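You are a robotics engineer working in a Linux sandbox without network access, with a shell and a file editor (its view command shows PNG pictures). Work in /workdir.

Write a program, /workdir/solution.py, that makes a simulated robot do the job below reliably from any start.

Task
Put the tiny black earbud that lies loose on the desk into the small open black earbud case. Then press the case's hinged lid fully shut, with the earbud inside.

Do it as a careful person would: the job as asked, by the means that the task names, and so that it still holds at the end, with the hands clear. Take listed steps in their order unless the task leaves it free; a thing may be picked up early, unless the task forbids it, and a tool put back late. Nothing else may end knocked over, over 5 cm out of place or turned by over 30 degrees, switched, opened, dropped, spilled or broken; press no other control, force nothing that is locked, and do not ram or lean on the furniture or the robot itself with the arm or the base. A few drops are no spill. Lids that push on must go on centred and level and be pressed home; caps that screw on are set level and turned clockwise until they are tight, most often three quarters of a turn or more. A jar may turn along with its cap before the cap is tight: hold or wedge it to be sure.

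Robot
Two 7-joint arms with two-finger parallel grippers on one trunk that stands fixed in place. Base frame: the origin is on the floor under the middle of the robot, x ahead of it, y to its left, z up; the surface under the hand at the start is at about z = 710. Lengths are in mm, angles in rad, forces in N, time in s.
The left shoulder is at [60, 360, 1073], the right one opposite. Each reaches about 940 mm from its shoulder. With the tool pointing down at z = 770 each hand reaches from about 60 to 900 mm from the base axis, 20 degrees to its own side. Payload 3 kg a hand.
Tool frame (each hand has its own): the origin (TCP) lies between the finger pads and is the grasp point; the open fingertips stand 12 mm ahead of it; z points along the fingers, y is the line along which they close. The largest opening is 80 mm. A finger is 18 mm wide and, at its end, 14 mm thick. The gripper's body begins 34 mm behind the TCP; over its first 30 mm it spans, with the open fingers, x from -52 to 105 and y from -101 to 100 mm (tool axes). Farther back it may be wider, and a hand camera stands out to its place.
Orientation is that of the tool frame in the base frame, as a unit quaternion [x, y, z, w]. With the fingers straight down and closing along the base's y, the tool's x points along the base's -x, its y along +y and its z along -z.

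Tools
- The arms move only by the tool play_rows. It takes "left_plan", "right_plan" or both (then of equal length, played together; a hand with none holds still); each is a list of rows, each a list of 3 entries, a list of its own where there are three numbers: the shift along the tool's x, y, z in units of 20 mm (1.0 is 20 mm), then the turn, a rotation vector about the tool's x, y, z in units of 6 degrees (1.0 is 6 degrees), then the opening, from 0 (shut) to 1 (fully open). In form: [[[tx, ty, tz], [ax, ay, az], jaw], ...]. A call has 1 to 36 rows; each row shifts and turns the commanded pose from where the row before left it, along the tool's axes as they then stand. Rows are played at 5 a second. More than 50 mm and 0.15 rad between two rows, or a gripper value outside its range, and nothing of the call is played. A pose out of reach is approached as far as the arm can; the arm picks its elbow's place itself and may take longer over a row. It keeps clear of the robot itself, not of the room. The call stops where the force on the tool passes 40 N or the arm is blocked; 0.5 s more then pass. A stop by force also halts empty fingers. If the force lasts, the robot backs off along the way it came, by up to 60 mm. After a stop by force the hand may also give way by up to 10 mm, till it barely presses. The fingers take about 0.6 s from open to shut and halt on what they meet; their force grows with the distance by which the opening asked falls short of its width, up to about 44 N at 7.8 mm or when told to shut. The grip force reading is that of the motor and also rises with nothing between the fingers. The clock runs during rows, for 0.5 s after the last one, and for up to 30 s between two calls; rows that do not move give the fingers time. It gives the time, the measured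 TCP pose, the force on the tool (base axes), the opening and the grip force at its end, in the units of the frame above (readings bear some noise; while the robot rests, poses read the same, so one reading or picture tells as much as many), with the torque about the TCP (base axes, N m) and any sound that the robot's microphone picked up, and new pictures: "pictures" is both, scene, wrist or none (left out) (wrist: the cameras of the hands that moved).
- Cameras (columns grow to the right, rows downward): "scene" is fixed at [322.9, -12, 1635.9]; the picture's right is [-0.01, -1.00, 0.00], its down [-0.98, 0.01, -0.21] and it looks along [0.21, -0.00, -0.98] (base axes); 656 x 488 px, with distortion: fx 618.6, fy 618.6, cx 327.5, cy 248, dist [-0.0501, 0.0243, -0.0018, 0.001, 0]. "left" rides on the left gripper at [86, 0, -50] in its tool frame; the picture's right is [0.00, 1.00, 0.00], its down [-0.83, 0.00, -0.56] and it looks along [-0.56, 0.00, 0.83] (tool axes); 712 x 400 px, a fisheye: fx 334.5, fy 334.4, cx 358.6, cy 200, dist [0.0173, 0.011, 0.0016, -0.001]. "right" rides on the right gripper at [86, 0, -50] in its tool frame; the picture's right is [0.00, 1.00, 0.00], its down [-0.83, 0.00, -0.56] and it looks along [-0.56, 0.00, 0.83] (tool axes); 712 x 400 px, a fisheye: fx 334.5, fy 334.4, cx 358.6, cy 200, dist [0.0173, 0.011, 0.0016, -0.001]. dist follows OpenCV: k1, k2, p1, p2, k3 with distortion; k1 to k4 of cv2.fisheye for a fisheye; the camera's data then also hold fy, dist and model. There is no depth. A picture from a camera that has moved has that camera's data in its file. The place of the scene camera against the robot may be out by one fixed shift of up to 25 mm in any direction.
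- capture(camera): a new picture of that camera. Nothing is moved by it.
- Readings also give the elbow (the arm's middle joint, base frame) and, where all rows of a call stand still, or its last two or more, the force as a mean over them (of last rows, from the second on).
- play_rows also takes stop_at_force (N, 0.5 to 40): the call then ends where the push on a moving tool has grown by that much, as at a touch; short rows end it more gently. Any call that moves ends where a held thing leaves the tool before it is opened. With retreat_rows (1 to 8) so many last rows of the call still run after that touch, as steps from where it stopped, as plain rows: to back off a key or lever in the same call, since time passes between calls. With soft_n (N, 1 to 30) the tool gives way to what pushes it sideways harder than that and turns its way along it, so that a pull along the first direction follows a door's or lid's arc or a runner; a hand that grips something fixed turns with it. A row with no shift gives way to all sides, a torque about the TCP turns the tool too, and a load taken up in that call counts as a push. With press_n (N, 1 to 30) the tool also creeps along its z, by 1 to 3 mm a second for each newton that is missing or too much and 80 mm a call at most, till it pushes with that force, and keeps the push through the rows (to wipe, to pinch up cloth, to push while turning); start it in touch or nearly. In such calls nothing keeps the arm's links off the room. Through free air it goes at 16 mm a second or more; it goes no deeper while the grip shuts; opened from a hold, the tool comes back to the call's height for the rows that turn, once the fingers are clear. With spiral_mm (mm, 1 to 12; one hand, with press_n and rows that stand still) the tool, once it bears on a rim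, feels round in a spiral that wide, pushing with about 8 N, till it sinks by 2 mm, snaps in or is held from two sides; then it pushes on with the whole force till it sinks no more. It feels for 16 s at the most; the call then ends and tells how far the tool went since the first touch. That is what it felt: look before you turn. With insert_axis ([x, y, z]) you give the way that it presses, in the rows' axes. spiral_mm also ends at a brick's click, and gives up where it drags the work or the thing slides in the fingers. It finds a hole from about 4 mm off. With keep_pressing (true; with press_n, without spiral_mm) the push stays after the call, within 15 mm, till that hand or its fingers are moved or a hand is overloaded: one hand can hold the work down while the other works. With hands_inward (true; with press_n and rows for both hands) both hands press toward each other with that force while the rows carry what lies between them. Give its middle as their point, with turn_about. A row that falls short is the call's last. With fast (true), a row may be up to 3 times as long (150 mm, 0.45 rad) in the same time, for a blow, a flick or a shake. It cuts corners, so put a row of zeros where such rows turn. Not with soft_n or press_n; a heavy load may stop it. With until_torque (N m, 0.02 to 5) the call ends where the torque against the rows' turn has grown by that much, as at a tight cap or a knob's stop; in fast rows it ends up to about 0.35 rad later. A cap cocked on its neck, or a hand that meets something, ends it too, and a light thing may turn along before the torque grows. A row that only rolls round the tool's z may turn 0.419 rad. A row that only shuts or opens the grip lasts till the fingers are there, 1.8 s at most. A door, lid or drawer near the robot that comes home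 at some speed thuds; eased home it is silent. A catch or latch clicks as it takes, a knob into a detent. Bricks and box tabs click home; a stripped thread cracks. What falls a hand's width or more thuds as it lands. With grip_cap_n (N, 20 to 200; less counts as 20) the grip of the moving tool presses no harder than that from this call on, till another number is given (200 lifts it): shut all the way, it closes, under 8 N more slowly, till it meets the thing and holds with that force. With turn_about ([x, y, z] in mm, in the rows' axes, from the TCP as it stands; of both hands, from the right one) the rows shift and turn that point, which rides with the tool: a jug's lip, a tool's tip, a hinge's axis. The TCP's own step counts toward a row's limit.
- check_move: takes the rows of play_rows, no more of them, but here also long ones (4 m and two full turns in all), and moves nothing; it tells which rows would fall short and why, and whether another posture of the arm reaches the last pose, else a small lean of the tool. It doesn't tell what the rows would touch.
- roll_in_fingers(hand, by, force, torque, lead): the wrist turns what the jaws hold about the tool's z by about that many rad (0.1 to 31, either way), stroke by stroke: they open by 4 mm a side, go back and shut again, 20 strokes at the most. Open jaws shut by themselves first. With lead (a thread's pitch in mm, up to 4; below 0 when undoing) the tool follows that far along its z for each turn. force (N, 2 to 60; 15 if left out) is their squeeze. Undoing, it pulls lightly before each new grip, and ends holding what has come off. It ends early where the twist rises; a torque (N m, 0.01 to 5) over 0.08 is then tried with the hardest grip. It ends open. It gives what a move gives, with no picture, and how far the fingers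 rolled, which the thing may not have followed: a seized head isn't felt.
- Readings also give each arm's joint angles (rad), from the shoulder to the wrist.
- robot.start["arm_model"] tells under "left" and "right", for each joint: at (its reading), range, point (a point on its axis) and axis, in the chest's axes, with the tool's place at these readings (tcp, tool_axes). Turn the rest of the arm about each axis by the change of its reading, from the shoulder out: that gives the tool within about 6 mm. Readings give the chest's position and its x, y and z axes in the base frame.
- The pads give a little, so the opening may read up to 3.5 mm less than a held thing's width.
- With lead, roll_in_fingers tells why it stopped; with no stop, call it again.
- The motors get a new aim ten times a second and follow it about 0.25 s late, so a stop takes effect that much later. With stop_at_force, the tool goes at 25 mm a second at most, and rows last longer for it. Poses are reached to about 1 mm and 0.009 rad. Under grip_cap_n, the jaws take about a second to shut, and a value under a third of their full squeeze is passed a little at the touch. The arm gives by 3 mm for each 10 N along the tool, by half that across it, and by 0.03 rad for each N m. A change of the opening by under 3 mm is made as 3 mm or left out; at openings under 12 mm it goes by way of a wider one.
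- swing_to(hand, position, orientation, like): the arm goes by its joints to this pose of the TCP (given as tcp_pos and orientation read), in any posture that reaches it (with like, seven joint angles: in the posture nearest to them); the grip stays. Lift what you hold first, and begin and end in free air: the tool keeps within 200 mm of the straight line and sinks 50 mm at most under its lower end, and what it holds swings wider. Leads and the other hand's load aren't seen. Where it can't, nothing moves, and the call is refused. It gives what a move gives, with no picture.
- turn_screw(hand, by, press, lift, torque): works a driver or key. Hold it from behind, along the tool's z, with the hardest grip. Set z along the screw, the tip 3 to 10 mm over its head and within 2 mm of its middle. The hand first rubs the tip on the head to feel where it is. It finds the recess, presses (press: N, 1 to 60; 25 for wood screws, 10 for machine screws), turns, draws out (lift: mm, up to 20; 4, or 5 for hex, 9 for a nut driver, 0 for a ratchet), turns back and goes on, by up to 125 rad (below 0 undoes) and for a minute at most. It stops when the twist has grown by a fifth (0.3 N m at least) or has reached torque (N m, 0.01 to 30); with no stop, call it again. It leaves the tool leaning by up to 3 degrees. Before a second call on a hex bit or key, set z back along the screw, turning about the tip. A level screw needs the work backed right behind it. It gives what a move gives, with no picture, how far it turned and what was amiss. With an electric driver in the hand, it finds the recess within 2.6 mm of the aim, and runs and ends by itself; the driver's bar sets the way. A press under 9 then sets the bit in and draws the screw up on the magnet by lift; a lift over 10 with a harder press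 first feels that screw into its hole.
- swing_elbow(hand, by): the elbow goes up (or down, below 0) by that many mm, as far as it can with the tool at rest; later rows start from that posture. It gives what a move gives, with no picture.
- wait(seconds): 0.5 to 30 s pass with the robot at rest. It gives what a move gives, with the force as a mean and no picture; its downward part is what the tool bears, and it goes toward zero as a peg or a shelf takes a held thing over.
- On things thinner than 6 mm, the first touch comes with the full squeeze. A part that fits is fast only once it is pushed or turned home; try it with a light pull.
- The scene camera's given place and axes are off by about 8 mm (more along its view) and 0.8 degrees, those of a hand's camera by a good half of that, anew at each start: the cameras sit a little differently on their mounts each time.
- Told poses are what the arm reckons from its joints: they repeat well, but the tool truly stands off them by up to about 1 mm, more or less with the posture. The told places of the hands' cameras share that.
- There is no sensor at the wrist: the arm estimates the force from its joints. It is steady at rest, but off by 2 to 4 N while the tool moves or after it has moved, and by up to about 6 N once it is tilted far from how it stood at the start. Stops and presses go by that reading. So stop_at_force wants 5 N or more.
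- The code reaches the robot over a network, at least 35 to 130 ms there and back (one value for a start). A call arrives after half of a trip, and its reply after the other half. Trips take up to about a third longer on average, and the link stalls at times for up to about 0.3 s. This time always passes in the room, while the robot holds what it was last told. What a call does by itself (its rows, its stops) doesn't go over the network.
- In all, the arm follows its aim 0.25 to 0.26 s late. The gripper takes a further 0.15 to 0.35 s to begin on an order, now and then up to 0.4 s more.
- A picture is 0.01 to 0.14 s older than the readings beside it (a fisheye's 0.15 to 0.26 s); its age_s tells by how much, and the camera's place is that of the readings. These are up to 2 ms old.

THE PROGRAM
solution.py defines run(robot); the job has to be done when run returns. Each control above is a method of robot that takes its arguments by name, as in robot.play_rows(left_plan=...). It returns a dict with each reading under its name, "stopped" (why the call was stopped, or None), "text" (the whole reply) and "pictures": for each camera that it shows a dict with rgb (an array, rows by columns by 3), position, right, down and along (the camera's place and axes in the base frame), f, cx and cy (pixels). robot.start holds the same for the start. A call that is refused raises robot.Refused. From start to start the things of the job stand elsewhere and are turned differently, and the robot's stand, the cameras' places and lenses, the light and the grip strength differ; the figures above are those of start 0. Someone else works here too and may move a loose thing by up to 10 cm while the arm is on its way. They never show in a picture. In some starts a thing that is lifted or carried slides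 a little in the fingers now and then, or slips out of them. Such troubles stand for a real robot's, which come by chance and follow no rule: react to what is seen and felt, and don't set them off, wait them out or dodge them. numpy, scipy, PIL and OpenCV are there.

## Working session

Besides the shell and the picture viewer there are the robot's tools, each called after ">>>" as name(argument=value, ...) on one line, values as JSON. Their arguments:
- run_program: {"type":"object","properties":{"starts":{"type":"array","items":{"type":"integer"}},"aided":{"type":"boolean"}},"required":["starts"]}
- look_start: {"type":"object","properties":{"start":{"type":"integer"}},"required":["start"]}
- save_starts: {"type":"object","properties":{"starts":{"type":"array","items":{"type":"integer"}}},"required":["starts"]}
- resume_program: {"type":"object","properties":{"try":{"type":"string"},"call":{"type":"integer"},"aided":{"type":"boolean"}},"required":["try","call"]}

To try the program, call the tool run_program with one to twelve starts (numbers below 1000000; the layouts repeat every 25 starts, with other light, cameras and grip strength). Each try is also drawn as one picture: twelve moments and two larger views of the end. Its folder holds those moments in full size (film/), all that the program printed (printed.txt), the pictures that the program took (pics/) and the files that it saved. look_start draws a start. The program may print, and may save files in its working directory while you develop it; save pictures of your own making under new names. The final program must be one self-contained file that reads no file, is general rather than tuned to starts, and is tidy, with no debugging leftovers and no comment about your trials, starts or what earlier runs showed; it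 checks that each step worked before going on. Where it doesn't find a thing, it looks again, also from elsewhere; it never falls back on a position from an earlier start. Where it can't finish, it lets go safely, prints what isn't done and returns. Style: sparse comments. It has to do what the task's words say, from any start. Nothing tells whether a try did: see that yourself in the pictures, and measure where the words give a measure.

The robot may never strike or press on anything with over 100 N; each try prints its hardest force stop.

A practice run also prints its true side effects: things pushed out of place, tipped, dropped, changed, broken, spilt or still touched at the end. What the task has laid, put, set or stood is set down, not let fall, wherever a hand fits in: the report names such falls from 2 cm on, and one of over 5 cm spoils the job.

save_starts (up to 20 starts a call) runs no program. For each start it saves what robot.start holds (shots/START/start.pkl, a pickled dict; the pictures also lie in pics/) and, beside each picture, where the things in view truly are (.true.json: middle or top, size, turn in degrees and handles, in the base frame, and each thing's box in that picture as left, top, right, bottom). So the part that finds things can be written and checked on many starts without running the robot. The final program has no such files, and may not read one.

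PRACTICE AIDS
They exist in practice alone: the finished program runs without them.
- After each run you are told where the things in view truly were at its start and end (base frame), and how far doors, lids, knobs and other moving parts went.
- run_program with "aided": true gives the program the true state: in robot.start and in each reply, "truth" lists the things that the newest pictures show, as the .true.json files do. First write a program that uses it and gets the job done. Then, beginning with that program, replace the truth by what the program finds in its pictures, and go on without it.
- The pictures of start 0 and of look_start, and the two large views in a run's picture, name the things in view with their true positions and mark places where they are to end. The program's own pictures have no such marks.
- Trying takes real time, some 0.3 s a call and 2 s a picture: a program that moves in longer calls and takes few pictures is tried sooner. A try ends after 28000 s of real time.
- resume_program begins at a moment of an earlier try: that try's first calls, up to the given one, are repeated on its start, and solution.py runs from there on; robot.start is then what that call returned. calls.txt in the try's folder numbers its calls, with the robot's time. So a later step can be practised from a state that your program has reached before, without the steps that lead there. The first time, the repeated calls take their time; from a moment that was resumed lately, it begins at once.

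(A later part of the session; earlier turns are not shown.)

>>> run_program(starts=[101,102,103,104,105,106,107,108], aided=true)

```text
start 101: the program ran to its end; ended at 252 s after 95 calls; force stops 0; side effects: none; picture: runs/018_start101/film.png
truly, at the start (base frame, mm): earbud middle [608.0, -72.0, 716.0], turned 69.0 degrees; earbud case middle [518.0, 112.0, 720.0], turned 79.0 degrees; earbud case lid middle [491.0, 117.0, 747.0], turned to 100.0 degrees (shut 0.0, open 100.0); microphone forearm middle [656.0, 240.0, 884.0], turned to -0.0 degrees (shut -40.0, open 60.0); microphone arm middle [585.0, 246.0, 813.0], turned to 0.0 degrees (shut -50.0, open 15.0); microphone mute button middle [571.0, 140.0, 893.0], slid to -0.0 (shut 0.0, open 2.0); microphone middle [564.0, 124.0, 860.0], turned to -0.0 degrees (shut -10.0, open 45.0); headset middle [650.0, 385.0, 801.0], turned -90.0 degrees; brown phone middle [807.0, -159.0, 828.0], turned 1.0 degrees; steel tumbler middle [761.0, 6.0, 796.0], turned -90.0 degrees; left ctrl key middle [556.0, -296.0, 729.0], slid to -0.0 (shut 0.0, open 3.0); tick key middle [632.0, -294.0, 733.0], slid to -0.0 (shut 0.0, open 3.0); tab key middle [613.0, -298.0, 732.0], slid to -0.0 (shut 0.0, open 3.0); caps key middle [594.0, -301.0, 731.0], slid to -0.0 (shut 0.0, open 3.0); left shift key middle [575.0, -305.0, 730.0], slid to -0.0 (shut 0.0, open 3.0); esc key middle [651.0, -294.0, 734.0], slid to -0.0 (shut 0.0, open 3.0)
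truly, at the end (base frame, mm): earbud case middle [486.0, 96.0, 720.0], turned 60.0 degrees; earbud case lid middle [486.0, 96.0, 736.0], turned to -0.0 degrees (shut 0.0, open 100.0); aluminium wrist rest middle [493.0, -440.0, 722.0], turned -90.0 degrees; microphone arm middle [585.0, 246.0, 813.0], turned to 0.0 degrees (shut -50.0, open 15.0); microphone forearm middle [656.0, 240.0, 884.0], turned to -0.4 degrees (shut -40.0, open 60.0); space key middle [556.0, -415.0, 729.0], slid to -0.0 (shut 0.0, open 3.0); right alt key middle [556.0, -484.0, 729.0], slid to -0.0 (shut 0.0, open 3.0); fn key middle [556.0, -503.0, 729.0], slid to -0.0 (shut 0.0, open 3.0); microphone mute button middle [570.0, 141.0, 893.0], slid to -0.0 (shut 0.0, open 2.0); n key middle [575.0, -431.0, 730.0], slid to -0.0 (shut 0.0, open 3.0); m key middle [575.0, -450.0, 730.0], slid to -0.0 (shut 0.0, open 3.0); right ctrl key middle [556.0, -522.0, 729.0], slid to -0.0 (shut 0.0, open 3.0); b key middle [575.0, -412.0, 730.0], slid to -0.0 (shut 0.0, open 3.0); comma key middle [575.0, -469.0, 730.0], slid to -0.0 (shut 0.0, open 3.0); v key middle [575.0, -393.0, 730.0], slid to -0.0 (shut 0.0, open 3.0); dot key middle [575.0, -488.0, 730.0], slid to -0.0 (shut 0.0, open 3.0)
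truly, parts that move: earbud case lid turns from 0 (shut) to 100 (open) degrees: 100 at the start, -0 to 100 on the way, -0 at the end; microphone forearm turns from -40 (shut) to 60 (open) degrees: -0 at the start, -0.4 to -0 on the way, -0.4 at the end; microphone arm turns from -50 (shut) to 15 (open) degrees: 0 at the start, 0 to 0 on the way, 0 at the end; microphone mute button slides from 0 (shut) to 2 (open) mm: -0 at the start, -0 to -0 on the way, -0 at the end; microphone turns from -10 (shut) to 45 (open) degrees: -0 at the start, -0 to -0 on the way, -0 at the end; left ctrl key slides from 0 (shut) to 3 (open) mm: -0 at the start, -0 to -0 on the way, -0 at the end; tick key slides from 0 (shut) to 3 (open) mm: -0 at the start, -0 to -0 on the way, -0 at the end; tab key slides from 0 (shut) to 3 (open) mm: -0 at the start, -0 to -0 on the way, -0 at the end
Trying again: the case is not seen where it was.
Trying again: the case is not seen where it was.
Trying again: the arm stopped: stopped in row 2 (right hand): the force on the tool changed by as much as was asked; the commanded pose now lies on the row's line, as far along as the tool got.
Done: the earbud is in the case and the lid is shut.

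start 102: the program crashed; ended at 70 s after 29 calls; force stops 0; side effects: none; picture: runs/018_start102/film.png
truly, at the start (base frame, mm): earbud middle [449.0, 42.0, 716.0], turned 146.0 degrees; earbud case middle [613.0, -41.0, 720.0], turned 7.0 degrees; earbud case lid middle [610.0, -14.0, 747.0], turned to 100.0 degrees (shut 0.0, open 100.0); microphone forearm middle [606.0, 190.0, 884.0], turned to -0.0 degrees (shut -40.0, open 60.0); microphone arm middle [535.0, 196.0, 813.0], turned to 0.0 degrees (shut -50.0, open 15.0); headset middle [600.0, 335.0, 801.0], turned -90.0 degrees; microphone mute button middle [521.0, 91.0, 893.0], slid to -0.0 (shut 0.0, open 2.0); microphone middle [514.0, 74.0, 860.0], turned to -0.0 degrees (shut -10.0, open 45.0); brown phone middle [757.0, -209.0, 828.0], turned 1.0 degrees; left ctrl key middle [506.0, -346.0, 729.0], slid to -0.0 (shut 0.0, open 3.0); caps key middle [544.0, -351.0, 731.0], slid to -0.0 (shut 0.0, open 3.0); tab key middle [563.0, -348.0, 732.0], slid to -0.0 (shut 0.0, open 3.0); tick key middle [582.0, -343.0, 733.0], slid to -0.0 (shut 0.0, open 3.0); left shift key middle [525.0, -355.0, 730.0], slid to -0.0 (shut 0.0, open 3.0); esc key middle [601.0, -343.0, 734.0], slid to -0.0 (shut 0.0, open 3.0); one key middle [582.0, -362.0, 733.0], slid to -0.0 (shut 0.0, open 3.0)
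truly, at the end (base frame, mm): earbud middle [625.0, -38.0, 720.0], turned -11.0 degrees; earbud case middle [613.0, -41.0, 720.0], turned 7.0 degrees; earbud case lid middle [610.0, -14.0, 747.0], turned to 100.0 degrees (shut 0.0, open 100.0); microphone middle [514.0, 74.0, 860.0], turned to -0.0 degrees (shut -10.0, open 45.0); microphone mute button middle [521.0, 91.0, 893.0], slid to -0.0 (shut 0.0, open 2.0); steel tumbler middle [711.0, -44.0, 796.0], turned -90.0 degrees; microphone forearm middle [606.0, 190.0, 884.0], turned to -0.0 degrees (shut -40.0, open 60.0); brown phone middle [757.0, -209.0, 828.0], turned 1.0 degrees; microphone arm middle [535.0, 196.0, 813.0], turned to 0.0 degrees (shut -50.0, open 15.0); tick key middle [582.0, -343.0, 733.0], slid to -0.0 (shut 0.0, open 3.0); esc key middle [601.0, -343.0, 734.0], slid to -0.0 (shut 0.0, open 3.0); tab key middle [563.0, -348.0, 732.0], slid to -0.0 (shut 0.0, open 3.0); caps key middle [544.0, -351.0, 731.0], slid to -0.0 (shut 0.0, open 3.0); left ctrl key middle [506.0, -346.0, 729.0], slid to -0.0 (shut 0.0, open 3.0); left shift key middle [525.0, -355.0, 730.0], slid to -0.0 (shut 0.0, open 3.0); one key middle [582.0, -362.0, 733.0], slid to -0.0 (shut 0.0, open 3.0)
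truly, parts that move: earbud case lid turns from 0 (shut) to 100 (open) degrees: 100 at the start, 100 to 100 on the way, 100 at the end; microphone forearm turns from -40 (shut) to 60 (open) degrees: -0 at the start, -0 to -0 on the way, -0 at the end; microphone arm turns from -50 (shut) to 15 (open) degrees: 0 at the start, 0 to 0 on the way, 0 at the end; microphone mute button slides from 0 (shut) to 2 (open) mm: -0 at the start, -0 to -0 on the way, -0 at the end; microphone turns from -10 (shut) to 45 (open) degrees: -0 at the start, -0 to -0 on the way, -0 at the end; left ctrl key slides from 0 (shut) to 3 (open) mm: -0 at the start, -0 to -0 on the way, -0 at the end; caps key slides from 0 (shut) to 3 (open) mm: -0 at the start, -0 to -0 on the way, -0 at the end; tab key slides from 0 (shut) to 3 (open) mm: -0 at the start, -0 to -0 on the way, -0 at the end
solution.py:413: RuntimeWarning: Mean of empty slice.
  return self.focus[0] / np.linalg.norm(points - self.eye(), axis=-1).mean()
  ret = ret.dtype.type(ret / rcount)
Traceback (most recent call last):
  File "solution.py", line 1448, in run
    try: _run(Tap(robot))
         ~~~~^^^^^^^^^^^^
  File "solution.py", line 1403, in run
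    job.work()
    ~~~~~~~~^^
  File "solution.py", line 1381, in work
    step()
    ~~~~^^
  File "solution.py", line 1219, in survey
    self.search([view])
    ~~~~~~~~~~~^^^^^^^^
  File "solution.py", line 1195, in search
    score, case = find_case(views, self.room)
                  ~~~~~~~~~^^^^^^^^^^^^^^^^^^
  File "solution.py", line 1418, in g
    r = f(*a, **k); dbg('    ', name, len(LOG) - 1, r); return r
  File "solution.py", line 533, in find_case
    return fit(views, case_outline, seeds, combine(range(0, 360, 15), range(0, 101, 20)), 18, 3, [5, 5, 0, 8, 10])
  File "solution.py", line 524, in fit
    place, = refine(views, [(outline, place, play)], (2 * step, step, 1, 0.7))
             ~~~~~~^^^^^^^^^^^^^^^^^^^^^^^^^^^^^^^^^^^^^^^^^^^^^^^^^^^^^^^^^^^
  File "solution.py", line 483, in refine
    pixels, across, used = view.edges(points(place), normals, max(reach * view.scale(points(place)), 2))
                           ~~~~~~~~~~^^^^^^^^^^^^^^^^^^^^^^^^^^^^^^^^^^^^^^^^^^^^^^^^^^^^^^^^^^^^^^^^^^^
  File "solution.py", line 419, in edges
    ways = np.arange(-reach - 1, reach + 1.1, 0.25)
ValueError: arange: cannot compute length

start 103: the program crashed; ended at 21 s after 11 calls; force stops 0; side effects: none; picture: runs/018_start103/film.png
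truly, at the start (base frame, mm): earbud middle [568.0, 4.0, 716.0], turned -78.0 degrees; earbud case middle [483.0, 115.0, 720.0], turned 179.0 degrees; earbud case lid middle [482.0, 87.0, 747.0], turned to 100.0 degrees (shut 0.0, open 100.0); microphone mute button middle [571.0, 190.0, 893.0], slid to -0.0 (shut 0.0, open 2.0); microphone middle [564.0, 174.0, 860.0], turned to -0.0 degrees (shut -10.0, open 45.0); brown phone middle [807.0, -109.0, 828.0], turned 1.0 degrees; microphone arm middle [585.0, 296.0, 813.0], turned to 0.0 degrees (shut -50.0, open 15.0); microphone forearm middle [656.0, 290.0, 884.0], turned to -0.0 degrees (shut -40.0, open 60.0); esc key middle [651.0, -244.0, 734.0], slid to -0.0 (shut 0.0, open 3.0); tick key middle [632.0, -244.0, 733.0], slid to -0.0 (shut 0.0, open 3.0); function one key middle [651.0, -263.0, 734.0], slid to -0.0 (shut 0.0, open 3.0); tab key middle [613.0, -248.0, 732.0], slid to -0.0 (shut 0.0, open 3.0); one key middle [632.0, -263.0, 733.0], slid to -0.0 (shut 0.0, open 3.0); function two key middle [651.0, -282.0, 734.0], slid to -0.0 (shut 0.0, open 3.0); caps key middle [594.0, -251.0, 731.0], slid to -0.0 (shut 0.0, open 3.0); two key middle [632.0, -282.0, 733.0], slid to -0.0 (shut 0.0, open 3.0)
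truly, at the end (base frame, mm): earbud middle [568.0, 4.0, 716.0], turned -78.0 degrees; earbud case middle [483.0, 115.0, 720.0], turned 179.0 degrees; earbud case lid middle [482.0, 87.0, 747.0], turned to 100.0 degrees (shut 0.0, open 100.0); microphone middle [564.0, 174.0, 860.0], turned to -0.0 degrees (shut -10.0, open 45.0); microphone mute button middle [571.0, 190.0, 893.0], slid to -0.0 (shut 0.0, open 2.0); steel tumbler middle [761.0, 56.0, 796.0], turned -90.0 degrees; brown phone middle [807.0, -109.0, 828.0], turned 1.0 degrees; left ctrl key middle [556.0, -246.0, 729.0], slid to -0.0 (shut 0.0, open 3.0); tick key middle [632.0, -244.0, 733.0], slid to -0.0 (shut 0.0, open 3.0); microphone forearm middle [656.0, 290.0, 884.0], turned to -0.0 degrees (shut -40.0, open 60.0); tab key middle [613.0, -248.0, 732.0], slid to -0.0 (shut 0.0, open 3.0); caps key middle [594.0, -251.0, 731.0], slid to -0.0 (shut 0.0, open 3.0); esc key middle [651.0, -244.0, 734.0], slid to -0.0 (shut 0.0, open 3.0); left shift key middle [575.0, -255.0, 730.0], slid to -0.0 (shut 0.0, open 3.0); microphone arm middle [585.0, 296.0, 813.0], turned to 0.0 degrees (shut -50.0, open 15.0); one key middle [632.0, -263.0, 733.0], slid to -0.0 (shut 0.0, open 3.0)
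truly, parts that move: earbud case lid turns from 0 (shut) to 100 (open) degrees: 100 at the start, 100 to 100 on the way, 100 at the end; microphone mute button slides from 0 (shut) to 2 (open) mm: -0 at the start, -0 to -0 on the way, -0 at the end; microphone turns from -10 (shut) to 45 (open) degrees: -0 at the start, -0 to -0 on the way, -0 at the end; microphone arm turns from -50 (shut) to 15 (open) degrees: 0 at the start, 0 to 0 on the way, 0 at the end; microphone forearm turns from -40 (shut) to 60 (open) degrees: -0 at the start, -0 to -0 on the way, -0 at the end; esc key slides from 0 (shut) to 3 (open) mm: -0 at the start, -0 to -0 on the way, -0 at the end; tick key slides from 0 (shut) to 3 (open) mm: -0 at the start, -0 to -0 on the way, -0 at the end; function one key slides from 0 (shut) to 3 (open) mm: -0 at the start, -0 to -0 on the way, -0 at the end
solution.py:413: RuntimeWarning: Mean of empty slice.
  return self.focus[0] / np.linalg.norm(points - self.eye(), axis=-1).mean()
  ret = ret.dtype.type(ret / rcount)
Traceback (most recent call last):
  File "solution.py", line 1448, in run
    try: _run(Tap(robot))
         ~~~~^^^^^^^^^^^^
  File "solution.py", line 1403, in run
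    job.work()
    ~~~~~~~~^^
  File "solution.py", line 1381, in work
    step()
    ~~~~^^
  File "solution.py", line 1191, in calibrate
    self.search(views)
    ~~~~~~~~~~~^^^^^^^
  File "solution.py", line 1195, in search
    score, case = find_case(views, self.room)
                  ~~~~~~~~~^^^^^^^^^^^^^^^^^^
  File "solution.py", line 1418, in g
    r = f(*a, **k); dbg('    ', name, len(LOG) - 1, r); return r
  File "solution.py", line 533, in find_case
    return fit(views, case_outline, seeds, combine(range(0, 360, 15), range(0, 101, 20)), 18, 3, [5, 5, 0, 8, 10])
  File "solution.py", line 524, in fit
    place, = refine(views, [(outline, place, play)], (2 * step, step, 1, 0.7))
             ~~~~~~^^^^^^^^^^^^^^^^^^^^^^^^^^^^^^^^^^^^^^^^^^^^^^^^^^^^^^^^^^^
  File "solution.py", line 483, in refine
    pixels, across, used = view.edges(points(place), normals, max(reach * view.scale(points(place)), 2))
                           ~~~~~~~~~~^^^^^^^^^^^^^^^^^^^^^^^^^^^^^^^^^^^^^^^^^^^^^^^^^^^^^^^^^^^^^^^^^^^
  File "solution.py", line 419, in edges
    ways = np.arange(-reach - 1, reach + 1.1, 0.25)
ValueError: arange: cannot compute length

start 104: the program crashed; ended at 70 s after 28 calls; force stops 0; side effects: none; picture: runs/018_start104/film.png
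truly, at the start (base frame, mm): earbud middle [644.0, -54.0, 716.0], turned 143.0 degrees; earbud case middle [554.0, -12.0, 720.0], turned 176.0 degrees; earbud case lid middle [552.0, -39.0, 747.0], turned to 100.0 degrees (shut 0.0, open 100.0); microphone mute button middle [621.0, 91.0, 893.0], slid to -0.0 (shut 0.0, open 2.0); microphone forearm middle [706.0, 190.0, 884.0], turned to -0.0 degrees (shut -40.0, open 60.0); microphone arm middle [635.0, 196.0, 813.0], turned to 0.0 degrees (shut -50.0, open 15.0); microphone middle [614.0, 74.0, 860.0], turned to -0.0 degrees (shut -10.0, open 45.0); left ctrl key middle [606.0, -346.0, 729.0], slid to -0.0 (shut 0.0, open 3.0); left shift key middle [625.0, -355.0, 730.0], slid to -0.0 (shut 0.0, open 3.0); sys key middle [606.0, -370.0, 729.0], slid to -0.0 (shut 0.0, open 3.0); caps key middle [644.0, -351.0, 731.0], slid to -0.0 (shut 0.0, open 3.0); tab key middle [663.0, -348.0, 732.0], slid to -0.0 (shut 0.0, open 3.0); left alt key middle [606.0, -393.0, 729.0], slid to -0.0 (shut 0.0, open 3.0); z key middle [625.0, -386.0, 730.0], slid to -0.0 (shut 0.0, open 3.0); a key middle [644.0, -377.0, 731.0], slid to -0.0 (shut 0.0, open 3.0); tick key middle [682.0, -343.0, 733.0], slid to -0.0 (shut 0.0, open 3.0)
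truly, at the end (base frame, mm): earbud middle [544.0, -17.0, 723.0], turned -90.0 degrees; earbud case middle [554.0, -12.0, 720.0], turned 176.0 degrees; earbud case lid middle [552.0, -39.0, 747.0], turned to 100.0 degrees (shut 0.0, open 100.0); microphone middle [614.0, 74.0, 860.0], turned to -0.0 degrees (shut -10.0, open 45.0); microphone mute button middle [621.0, 91.0, 893.0], slid to -0.0 (shut 0.0, open 2.0); microphone arm middle [635.0, 196.0, 813.0], turned to 0.0 degrees (shut -50.0, open 15.0); microphone forearm middle [706.0, 190.0, 884.0], turned to -0.0 degrees (shut -40.0, open 60.0); steel tumbler middle [811.0, -44.0, 796.0], turned -90.0 degrees; left ctrl key middle [606.0, -346.0, 729.0], slid to -0.0 (shut 0.0, open 3.0); left shift key middle [625.0, -355.0, 730.0], slid to -0.0 (shut 0.0, open 3.0); caps key middle [644.0, -351.0, 731.0], slid to -0.0 (shut 0.0, open 3.0); tab key middle [663.0, -348.0, 732.0], slid to -0.0 (shut 0.0, open 3.0); sys key middle [606.0, -370.0, 729.0], slid to -0.0 (shut 0.0, open 3.0); tick key middle [682.0, -343.0, 733.0], slid to -0.0 (shut 0.0, open 3.0); esc key middle [701.0, -343.0, 734.0], slid to -0.0 (shut 0.0, open 3.0); headset middle [700.0, 335.0, 801.0], turned -90.0 degrees
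truly, parts that move: earbud case lid turns from 0 (shut) to 100 (open) degrees: 100 at the start, 100 to 100 on the way, 100 at the end; microphone mute button slides from 0 (shut) to 2 (open) mm: -0 at the start, -0 to -0 on the way, -0 at the end; microphone forearm turns from -40 (shut) to 60 (open) degrees: -0 at the start, -0 to -0 on the way, -0 at the end; microphone arm turns from -50 (shut) to 15 (open) degrees: 0 at the start, 0 to 0 on the way, 0 at the end; microphone turns from -10 (shut) to 45 (open) degrees: -0 at the start, -0 to -0 on the way, -0 at the end; left ctrl key slides from 0 (shut) to 3 (open) mm: -0 at the start, -0 to -0 on the way, -0 at the end; left shift key slides from 0 (shut) to 3 (open) mm: -0 at the start, -0 to -0 on the way, -0 at the end; sys key slides from 0 (shut) to 3 (open) mm: -0 at the start, -0 to -0 on the way, -0 at the end
solution.py:413: RuntimeWarning: Mean of empty slice.
  return self.focus[0] / np.linalg.norm(points - self.eye(), axis=-1).mean()
  ret = ret.dtype.type(ret / rcount)
solution.py:446: RuntimeWarning: invalid value encountered in divide
  total += np.nansum(votes, 1) / len(points)
solution.py:447: RuntimeWarning: Mean of empty slice.
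  seen += np.isfinite(votes).mean(1)
  ret = um.true_divide(
Traceback (most recent call last):
  File "solution.py", line 1448, in run
    try: _run(Tap(robot))
         ~~~~^^^^^^^^^^^^
  File "solution.py", line 1403, in run
    job.work()
    ~~~~~~~~^^
  File "solution.py", line 1381, in work
    step()
    ~~~~^^
  File "solution.py", line 1219, in survey
    self.search([view])
    ~~~~~~~~~~~^^^^^^^^
  File "solution.py", line 1195, in search
    score, case = find_case(views, self.room)
                  ~~~~~~~~~^^^^^^^^^^^^^^^^^^
  File "solution.py", line 1418, in g
    r = f(*a, **k); dbg('    ', name, len(LOG) - 1, r); return r
  File "solution.py", line 533, in find_case
    return fit(views, case_outline, seeds, combine(range(0, 360, 15), range(0, 101, 20)), 18, 3, [5, 5, 0, 8, 10])
  File "solution.py", line 524, in fit
    place, = refine(views, [(outline, place, play)], (2 * step, step, 1, 0.7))
             ~~~~~~^^^^^^^^^^^^^^^^^^^^^^^^^^^^^^^^^^^^^^^^^^^^^^^^^^^^^^^^^^^
  File "solution.py", line 483, in refine
    pixels, across, used = view.edges(points(place), normals, max(reach * view.scale(points(place)), 2))
                           ~~~~~~~~~~^^^^^^^^^^^^^^^^^^^^^^^^^^^^^^^^^^^^^^^^^^^^^^^^^^^^^^^^^^^^^^^^^^^
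  File "solution.py", line 419, in edges
    ways = np.arange(-reach - 1, reach + 1.1, 0.25)
ValueError: arange: cannot compute length

start 105: the program ran to its end; ended at 172 s after 66 calls; force stops 0; side effects: none; picture: runs/018_start105/film.png
truly, at the start (base frame, mm): earbud middle [822.0, 67.0, 716.0], turned -27.0 degrees; earbud case middle [846.0, -5.0, 720.0], turned 106.0 degrees; earbud case lid middle [820.0, -13.0, 747.0], turned to 100.0 degrees (shut 0.0, open 100.0); microphone mute button middle [871.0, 140.0, 893.0], slid to -0.0 (shut 0.0, open 2.0); microphone middle [864.0, 124.0, 860.0], turned to -0.0 degrees (shut -10.0, open 45.0); microphone arm middle [885.0, 246.0, 813.0], turned to 0.0 degrees (shut -50.0, open 15.0); microphone forearm middle [956.0, 240.0, 884.0], turned to -0.0 degrees (shut -40.0, open 60.0); aluminium wrist rest middle [793.0, -440.0, 722.0], turned -90.0 degrees; left ctrl key middle [856.0, -296.0, 729.0], slid to -0.0 (shut 0.0, open 3.0); sys key middle [856.0, -320.0, 729.0], slid to -0.0 (shut 0.0, open 3.0); left alt key middle [856.0, -344.0, 729.0], slid to -0.0 (shut 0.0, open 3.0); left shift key middle [875.0, -306.0, 730.0], slid to -0.0 (shut 0.0, open 3.0)
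truly, at the end (base frame, mm): earbud middle [833.0, -1.0, 720.0], turned 16.0 degrees; earbud case middle [841.0, -7.0, 720.0], turned 110.0 degrees; earbud case lid middle [841.0, -7.0, 736.0], turned to -0.0 degrees (shut 0.0, open 100.0)
truly, parts that move: earbud case lid turns from 0 (shut) to 100 (open) degrees: 100 at the start, -0 to 100 on the way, -0 at the end; microphone mute button slides from 0 (shut) to 2 (open) mm: -0 at the start, -0 to -0 on the way, -0 at the end; microphone turns from -10 (shut) to 45 (open) degrees: -0 at the start, -0 to -0 on the way, -0 at the end; microphone arm turns from -50 (shut) to 15 (open) degrees: 0 at the start, 0 to 0 on the way, 0 at the end; microphone forearm turns from -40 (shut) to 60 (open) degrees: -0 at the start, -0 to -0 on the way, -0 at the end; left ctrl key slides from 0 (shut) to 3 (open) mm: -0 at the start, -0 to -0 on the way, -0 at the end; sys key slides from 0 (shut) to 3 (open) mm: -0 at the start, -0 to -0 on the way, -0 at the end; left alt key slides from 0 (shut) to 3 (open) mm: -0 at the start, -0 to -0 on the way, -0 at the end
Done: the earbud is in the case and the lid is shut.

start 106: the program crashed; ended at 21 s after 11 calls; force stops 0; side effects: none; picture: runs/018_start106/film.png
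truly, at the start (base frame, mm): earbud middle [524.0, 9.0, 716.0], turned 24.0 degrees; earbud case middle [476.0, 72.0, 720.0], turned 16.0 degrees; earbud case lid middle [469.0, 98.0, 747.0], turned to 100.0 degrees (shut 0.0, open 100.0); microphone mute button middle [571.0, 190.0, 893.0], slid to -0.0 (shut 0.0, open 2.0); microphone forearm middle [656.0, 290.0, 884.0], turned to -0.0 degrees (shut -40.0, open 60.0); microphone middle [564.0, 174.0, 860.0], turned to -0.0 degrees (shut -10.0, open 45.0); microphone arm middle [585.0, 296.0, 813.0], turned to 0.0 degrees (shut -50.0, open 15.0); brown phone middle [807.0, -109.0, 828.0], turned 1.0 degrees; esc key middle [651.0, -244.0, 734.0], slid to -0.0 (shut 0.0, open 3.0); tick key middle [632.0, -244.0, 733.0], slid to -0.0 (shut 0.0, open 3.0); function one key middle [651.0, -263.0, 734.0], slid to -0.0 (shut 0.0, open 3.0); tab key middle [613.0, -248.0, 732.0], slid to -0.0 (shut 0.0, open 3.0); one key middle [632.0, -263.0, 733.0], slid to -0.0 (shut 0.0, open 3.0); caps key middle [594.0, -251.0, 731.0], slid to -0.0 (shut 0.0, open 3.0); function two key middle [651.0, -282.0, 734.0], slid to -0.0 (shut 0.0, open 3.0); headset middle [650.0, 435.0, 801.0], turned -90.0 degrees
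truly, at the end (base frame, mm): earbud middle [524.0, 9.0, 716.0], turned 24.0 degrees; earbud case middle [476.0, 72.0, 720.0], turned 16.0 degrees; earbud case lid middle [469.0, 98.0, 747.0], turned to 100.0 degrees (shut 0.0, open 100.0); microphone middle [564.0, 174.0, 860.0], turned to -0.0 degrees (shut -10.0, open 45.0); microphone mute button middle [571.0, 190.0, 893.0], slid to -0.0 (shut 0.0, open 2.0); steel tumbler middle [761.0, 56.0, 796.0], turned -90.0 degrees; brown phone middle [807.0, -109.0, 828.0], turned 1.0 degrees; left ctrl key middle [556.0, -246.0, 729.0], slid to -0.0 (shut 0.0, open 3.0); tick key middle [632.0, -244.0, 733.0], slid to -0.0 (shut 0.0, open 3.0); microphone forearm middle [656.0, 290.0, 884.0], turned to -0.0 degrees (shut -40.0, open 60.0); tab key middle [613.0, -248.0, 732.0], slid to -0.0 (shut 0.0, open 3.0); caps key middle [594.0, -251.0, 731.0], slid to -0.0 (shut 0.0, open 3.0); esc key middle [651.0, -244.0, 734.0], slid to -0.0 (shut 0.0, open 3.0); left shift key middle [575.0, -255.0, 730.0], slid to -0.0 (shut 0.0, open 3.0); microphone arm middle [585.0, 296.0, 813.0], turned to 0.0 degrees (shut -50.0, open 15.0); one key middle [632.0, -263.0, 733.0], slid to -0.0 (shut 0.0, open 3.0)
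truly, parts that move: earbud case lid turns from 0 (shut) to 100 (open) degrees: 100 at the start, 100 to 100 on the way, 100 at the end; microphone mute button slides from 0 (shut) to 2 (open) mm: -0 at the start, -0 to -0 on the way, -0 at the end; microphone forearm turns from -40 (shut) to 60 (open) degrees: -0 at the start, -0 to -0 on the way, -0 at the end; microphone turns from -10 (shut) to 45 (open) degrees: -0 at the start, -0 to -0 on the way, -0 at the end; microphone arm turns from -50 (shut) to 15 (open) degrees: 0 at the start, 0 to 0 on the way, 0 at the end; esc key slides from 0 (shut) to 3 (open) mm: -0 at the start, -0 to -0 on the way, -0 at the end; tick key slides from 0 (shut) to 3 (open) mm: -0 at the start, -0 to -0 on the way, -0 at the end; function one key slides from 0 (shut) to 3 (open) mm: -0 at the start, -0 to -0 on the way, -0 at the end
solution.py:413: RuntimeWarning: Mean of empty slice.
  return self.focus[0] / np.linalg.norm(points - self.eye(), axis=-1).mean()
  ret = ret.dtype.type(ret / rcount)
solution.py:446: RuntimeWarning: invalid value encountered in divide
  total += np.nansum(votes, 1) / len(points)
solution.py:447: RuntimeWarning: Mean of empty slice.
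  seen += np.isfinite(votes).mean(1)
  ret = um.true_divide(
Traceback (most recent call last):
  File "solution.py", line 1448, in run
    try: _run(Tap(robot))
         ~~~~^^^^^^^^^^^^
  File "solution.py", line 1403, in run
    job.work()
    ~~~~~~~~^^
  File "solution.py", line 1381, in work
    step()
    ~~~~^^
  File "solution.py", line 1191, in calibrate
    self.search(views)
    ~~~~~~~~~~~^^^^^^^
  File "solution.py", line 1195, in search
    score, case = find_case(views, self.room)
                  ~~~~~~~~~^^^^^^^^^^^^^^^^^^
  File "solution.py", line 1418, in g
    r = f(*a, **k); dbg('    ', name, len(LOG) - 1, r); return r
  File "solution.py", line 533, in find_case
    return fit(views, case_outline, seeds, combine(range(0, 360, 15), range(0, 101, 20)), 18, 3, [5, 5, 0, 8, 10])
  File "solution.py", line 524, in fit
    place, = refine(views, [(outline, place, play)], (2 * step, step, 1, 0.7))
             ~~~~~~^^^^^^^^^^^^^^^^^^^^^^^^^^^^^^^^^^^^^^^^^^^^^^^^^^^^^^^^^^^
  File "solution.py", line 483, in refine
    pixels, across, used = view.edges(points(place), normals, max(reach * view.scale(points(place)), 2))
                           ~~~~~~~~~~^^^^^^^^^^^^^^^^^^^^^^^^^^^^^^^^^^^^^^^^^^^^^^^^^^^^^^^^^^^^^^^^^^^
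  File "solution.py", line 419, in edges
    ways = np.arange(-reach - 1, reach + 1.1, 0.25)
ValueError: arange: cannot compute length

start 107: the program ran to its end; ended at 139 s after 55 calls; force stops 0; side effects: none; picture: runs/018_start107/film.png
truly, at the start (base frame, mm): earbud middle [683.0, 115.0, 716.0], turned -28.0 degrees; earbud case middle [608.0, 5.0, 720.0], turned -133.0 degrees; earbud case lid middle [628.0, -14.0, 747.0], turned to 100.0 degrees (shut 0.0, open 100.0); microphone mute button middle [571.0, 190.0, 893.0], slid to -0.0 (shut 0.0, open 2.0); microphone forearm middle [656.0, 290.0, 884.0], turned to -0.0 degrees (shut -40.0, open 60.0); microphone middle [564.0, 174.0, 860.0], turned to -0.0 degrees (shut -10.0, open 45.0); microphone arm middle [585.0, 296.0, 813.0], turned to 0.0 degrees (shut -50.0, open 15.0); left ctrl key middle [556.0, -246.0, 729.0], slid to -0.0 (shut 0.0, open 3.0); left shift key middle [575.0, -255.0, 730.0], slid to -0.0 (shut 0.0, open 3.0); sys key middle [556.0, -270.0, 729.0], slid to -0.0 (shut 0.0, open 3.0); caps key middle [594.0, -251.0, 731.0], slid to -0.0 (shut 0.0, open 3.0); z key middle [575.0, -286.0, 730.0], slid to -0.0 (shut 0.0, open 3.0); left alt key middle [556.0, -293.0, 729.0], slid to -0.0 (shut 0.0, open 3.0); a key middle [594.0, -277.0, 731.0], slid to -0.0 (shut 0.0, open 3.0); tab key middle [613.0, -248.0, 732.0], slid to -0.0 (shut 0.0, open 3.0); q key middle [613.0, -272.0, 732.0], slid to -0.0 (shut 0.0, open 3.0)
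truly, at the end (base frame, mm): earbud case middle [616.0, -3.0, 720.0], turned -126.0 degrees; earbud case lid middle [616.0, -3.0, 736.0], turned to -0.0 degrees (shut 0.0, open 100.0); microphone mute button middle [569.0, 191.0, 893.0], slid to -0.0 (shut 0.0, open 2.0); microphone arm middle [585.0, 295.0, 813.0], turned to -0.4 degrees (shut -50.0, open 15.0); microphone forearm middle [656.0, 289.0, 884.0], turned to -0.5 degrees (shut -40.0, open 60.0); aluminium wrist rest middle [493.0, -390.0, 722.0], turned -90.0 degrees; microphone middle [562.0, 174.0, 860.0], turned to -0.0 degrees (shut -10.0, open 45.0); right alt key middle [556.0, -434.0, 729.0], slid to -0.0 (shut 0.0, open 3.0); fn key middle [556.0, -453.0, 729.0], slid to -0.0 (shut 0.0, open 3.0); right ctrl key middle [556.0, -472.0, 729.0], slid to -0.0 (shut 0.0, open 3.0); left key middle [556.0, -491.0, 729.0], slid to -0.0 (shut 0.0, open 3.0); down key middle [556.0, -510.0, 729.0], slid to -0.0 (shut 0.0, open 3.0); space key middle [556.0, -365.0, 729.0], slid to -0.0 (shut 0.0, open 3.0); dot key middle [575.0, -438.0, 730.0], slid to -0.0 (shut 0.0, open 3.0); slash key middle [575.0, -457.0, 730.0], slid to -0.0 (shut 0.0, open 3.0); comma key middle [575.0, -419.0, 730.0], slid to -0.0 (shut 0.0, open 3.0)
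truly, parts that move: earbud case lid turns from 0 (shut) to 100 (open) degrees: 100 at the start, -0 to 100 on the way, -0 at the end; microphone mute button slides from 0 (shut) to 2 (open) mm: -0 at the start, -0 to -0 on the way, -0 at the end; microphone forearm turns from -40 (shut) to 60 (open) degrees: -0 at the start, -0.5 to -0 on the way, -0.5 at the end; microphone turns from -10 (shut) to 45 (open) degrees: -0 at the start, -0 to -0 on the way, -0 at the end; microphone arm turns from -50 (shut) to 15 (open) degrees: 0 at the start, -0.4 to 0 on the way, -0.4 at the end; left ctrl key slides from 0 (shut) to 3 (open) mm: -0 at the start, -0 to -0 on the way, -0 at the end; left shift key slides from 0 (shut) to 3 (open) mm: -0 at the start, -0 to -0 on the way, -0 at the end; sys key slides from 0 (shut) to 3 (open) mm: -0 at the start, -0 to -0 on the way, -0 at the end
Trying again: the arm stopped: stopped in row 4 (right hand): the held thing left the tool; the commanded pose is now the measured one.
Done: the earbud is in the case and the lid is shut.

start 108: the program ran to its end; ended at 194 s after 74 calls; force stops 0; side effects: none; picture: runs/018_start108/film.png
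truly, at the start (base frame, mm): earbud middle [696.0, -9.0, 716.0], turned -33.0 degrees; earbud case middle [595.0, 70.0, 720.0], turned 139.0 degrees; earbud case lid middle [577.0, 49.0, 747.0], turned to 100.0 degrees (shut 0.0, open 100.0); microphone mute button middle [621.0, 140.0, 893.0], slid to -0.0 (shut 0.0, open 2.0); microphone arm middle [635.0, 246.0, 813.0], turned to 0.0 degrees (shut -50.0, open 15.0); microphone middle [614.0, 124.0, 860.0], turned to -0.0 degrees (shut -10.0, open 45.0); microphone forearm middle [706.0, 240.0, 884.0], turned to -0.0 degrees (shut -40.0, open 60.0); headset middle [700.0, 385.0, 801.0], turned -90.0 degrees; left ctrl key middle [606.0, -296.0, 729.0], slid to -0.0 (shut 0.0, open 3.0); left shift key middle [625.0, -306.0, 730.0], slid to -0.0 (shut 0.0, open 3.0); caps key middle [644.0, -301.0, 731.0], slid to -0.0 (shut 0.0, open 3.0); tab key middle [663.0, -298.0, 732.0], slid to -0.0 (shut 0.0, open 3.0); brown phone middle [857.0, -159.0, 828.0], turned 1.0 degrees; sys key middle [606.0, -320.0, 729.0], slid to -0.0 (shut 0.0, open 3.0); tick key middle [682.0, -294.0, 733.0], slid to -0.0 (shut 0.0, open 3.0); a key middle [644.0, -327.0, 731.0], slid to -0.0 (shut 0.0, open 3.0)
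truly, at the end (base frame, mm): earbud case middle [617.0, 42.0, 720.0], turned 139.0 degrees; earbud case lid middle [617.0, 42.0, 736.0], turned to 0.0 degrees (shut 0.0, open 100.0); aluminium wrist rest middle [543.0, -440.0, 722.0], turned -90.0 degrees; microphone arm middle [635.0, 246.0, 813.0], turned to 0.0 degrees (shut -50.0, open 15.0); space key middle [606.0, -415.0, 729.0], slid to -0.0 (shut 0.0, open 3.0); right alt key middle [606.0, -484.0, 729.0], slid to -0.0 (shut 0.0, open 3.0); fn key middle [606.0, -503.0, 729.0], slid to -0.0 (shut 0.0, open 3.0); right ctrl key middle [606.0, -522.0, 729.0], slid to -0.0 (shut 0.0, open 3.0); microphone mute button middle [621.0, 140.0, 893.0], slid to -0.0 (shut 0.0, open 2.0); microphone forearm middle [706.0, 240.0, 884.0], turned to -0.0 degrees (shut -40.0, open 60.0); n key middle [625.0, -431.0, 730.0], slid to -0.0 (shut 0.0, open 3.0); m key middle [625.0, -450.0, 730.0], slid to -0.0 (shut 0.0, open 3.0); b key middle [625.0, -412.0, 730.0], slid to -0.0 (shut 0.0, open 3.0); comma key middle [625.0, -469.0, 730.0], slid to -0.0 (shut 0.0, open 3.0); left alt key middle [606.0, -343.0, 729.0], slid to -0.0 (shut 0.0, open 3.0); left key middle [606.0, -541.0, 729.0], slid to -0.0 (shut 0.0, open 3.0)
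truly, parts that move: earbud case lid turns from 0 (shut) to 100 (open) degrees: 100 at the start, -0 to 100 on the way, 0 at the end; microphone mute button slides from 0 (shut) to 2 (open) mm: -0 at the start, -0 to -0 on the way, -0 at the end; microphone arm turns from -50 (shut) to 15 (open) degrees: 0 at the start, 0 to 0 on the way, 0 at the end; microphone turns from -10 (shut) to 45 (open) degrees: -0 at the start, -0 to -0 on the way, -0 at the end; microphone forearm turns from -40 (shut) to 60 (open) degrees: -0 at the start, -0 to -0 on the way, -0 at the end; left ctrl key slides from 0 (shut) to 3 (open) mm: -0 at the start, -0 to -0 on the way, -0 at the end; left shift key slides from 0 (shut) to 3 (open) mm: -0 at the start, -0 to -0 on the way, -0 at the end; caps key slides from 0 (shut) to 3 (open) mm: -0 at the start, -0 to -0 on the way, -0 at the end
Done: the earbud is in the case and the lid is shut.
```

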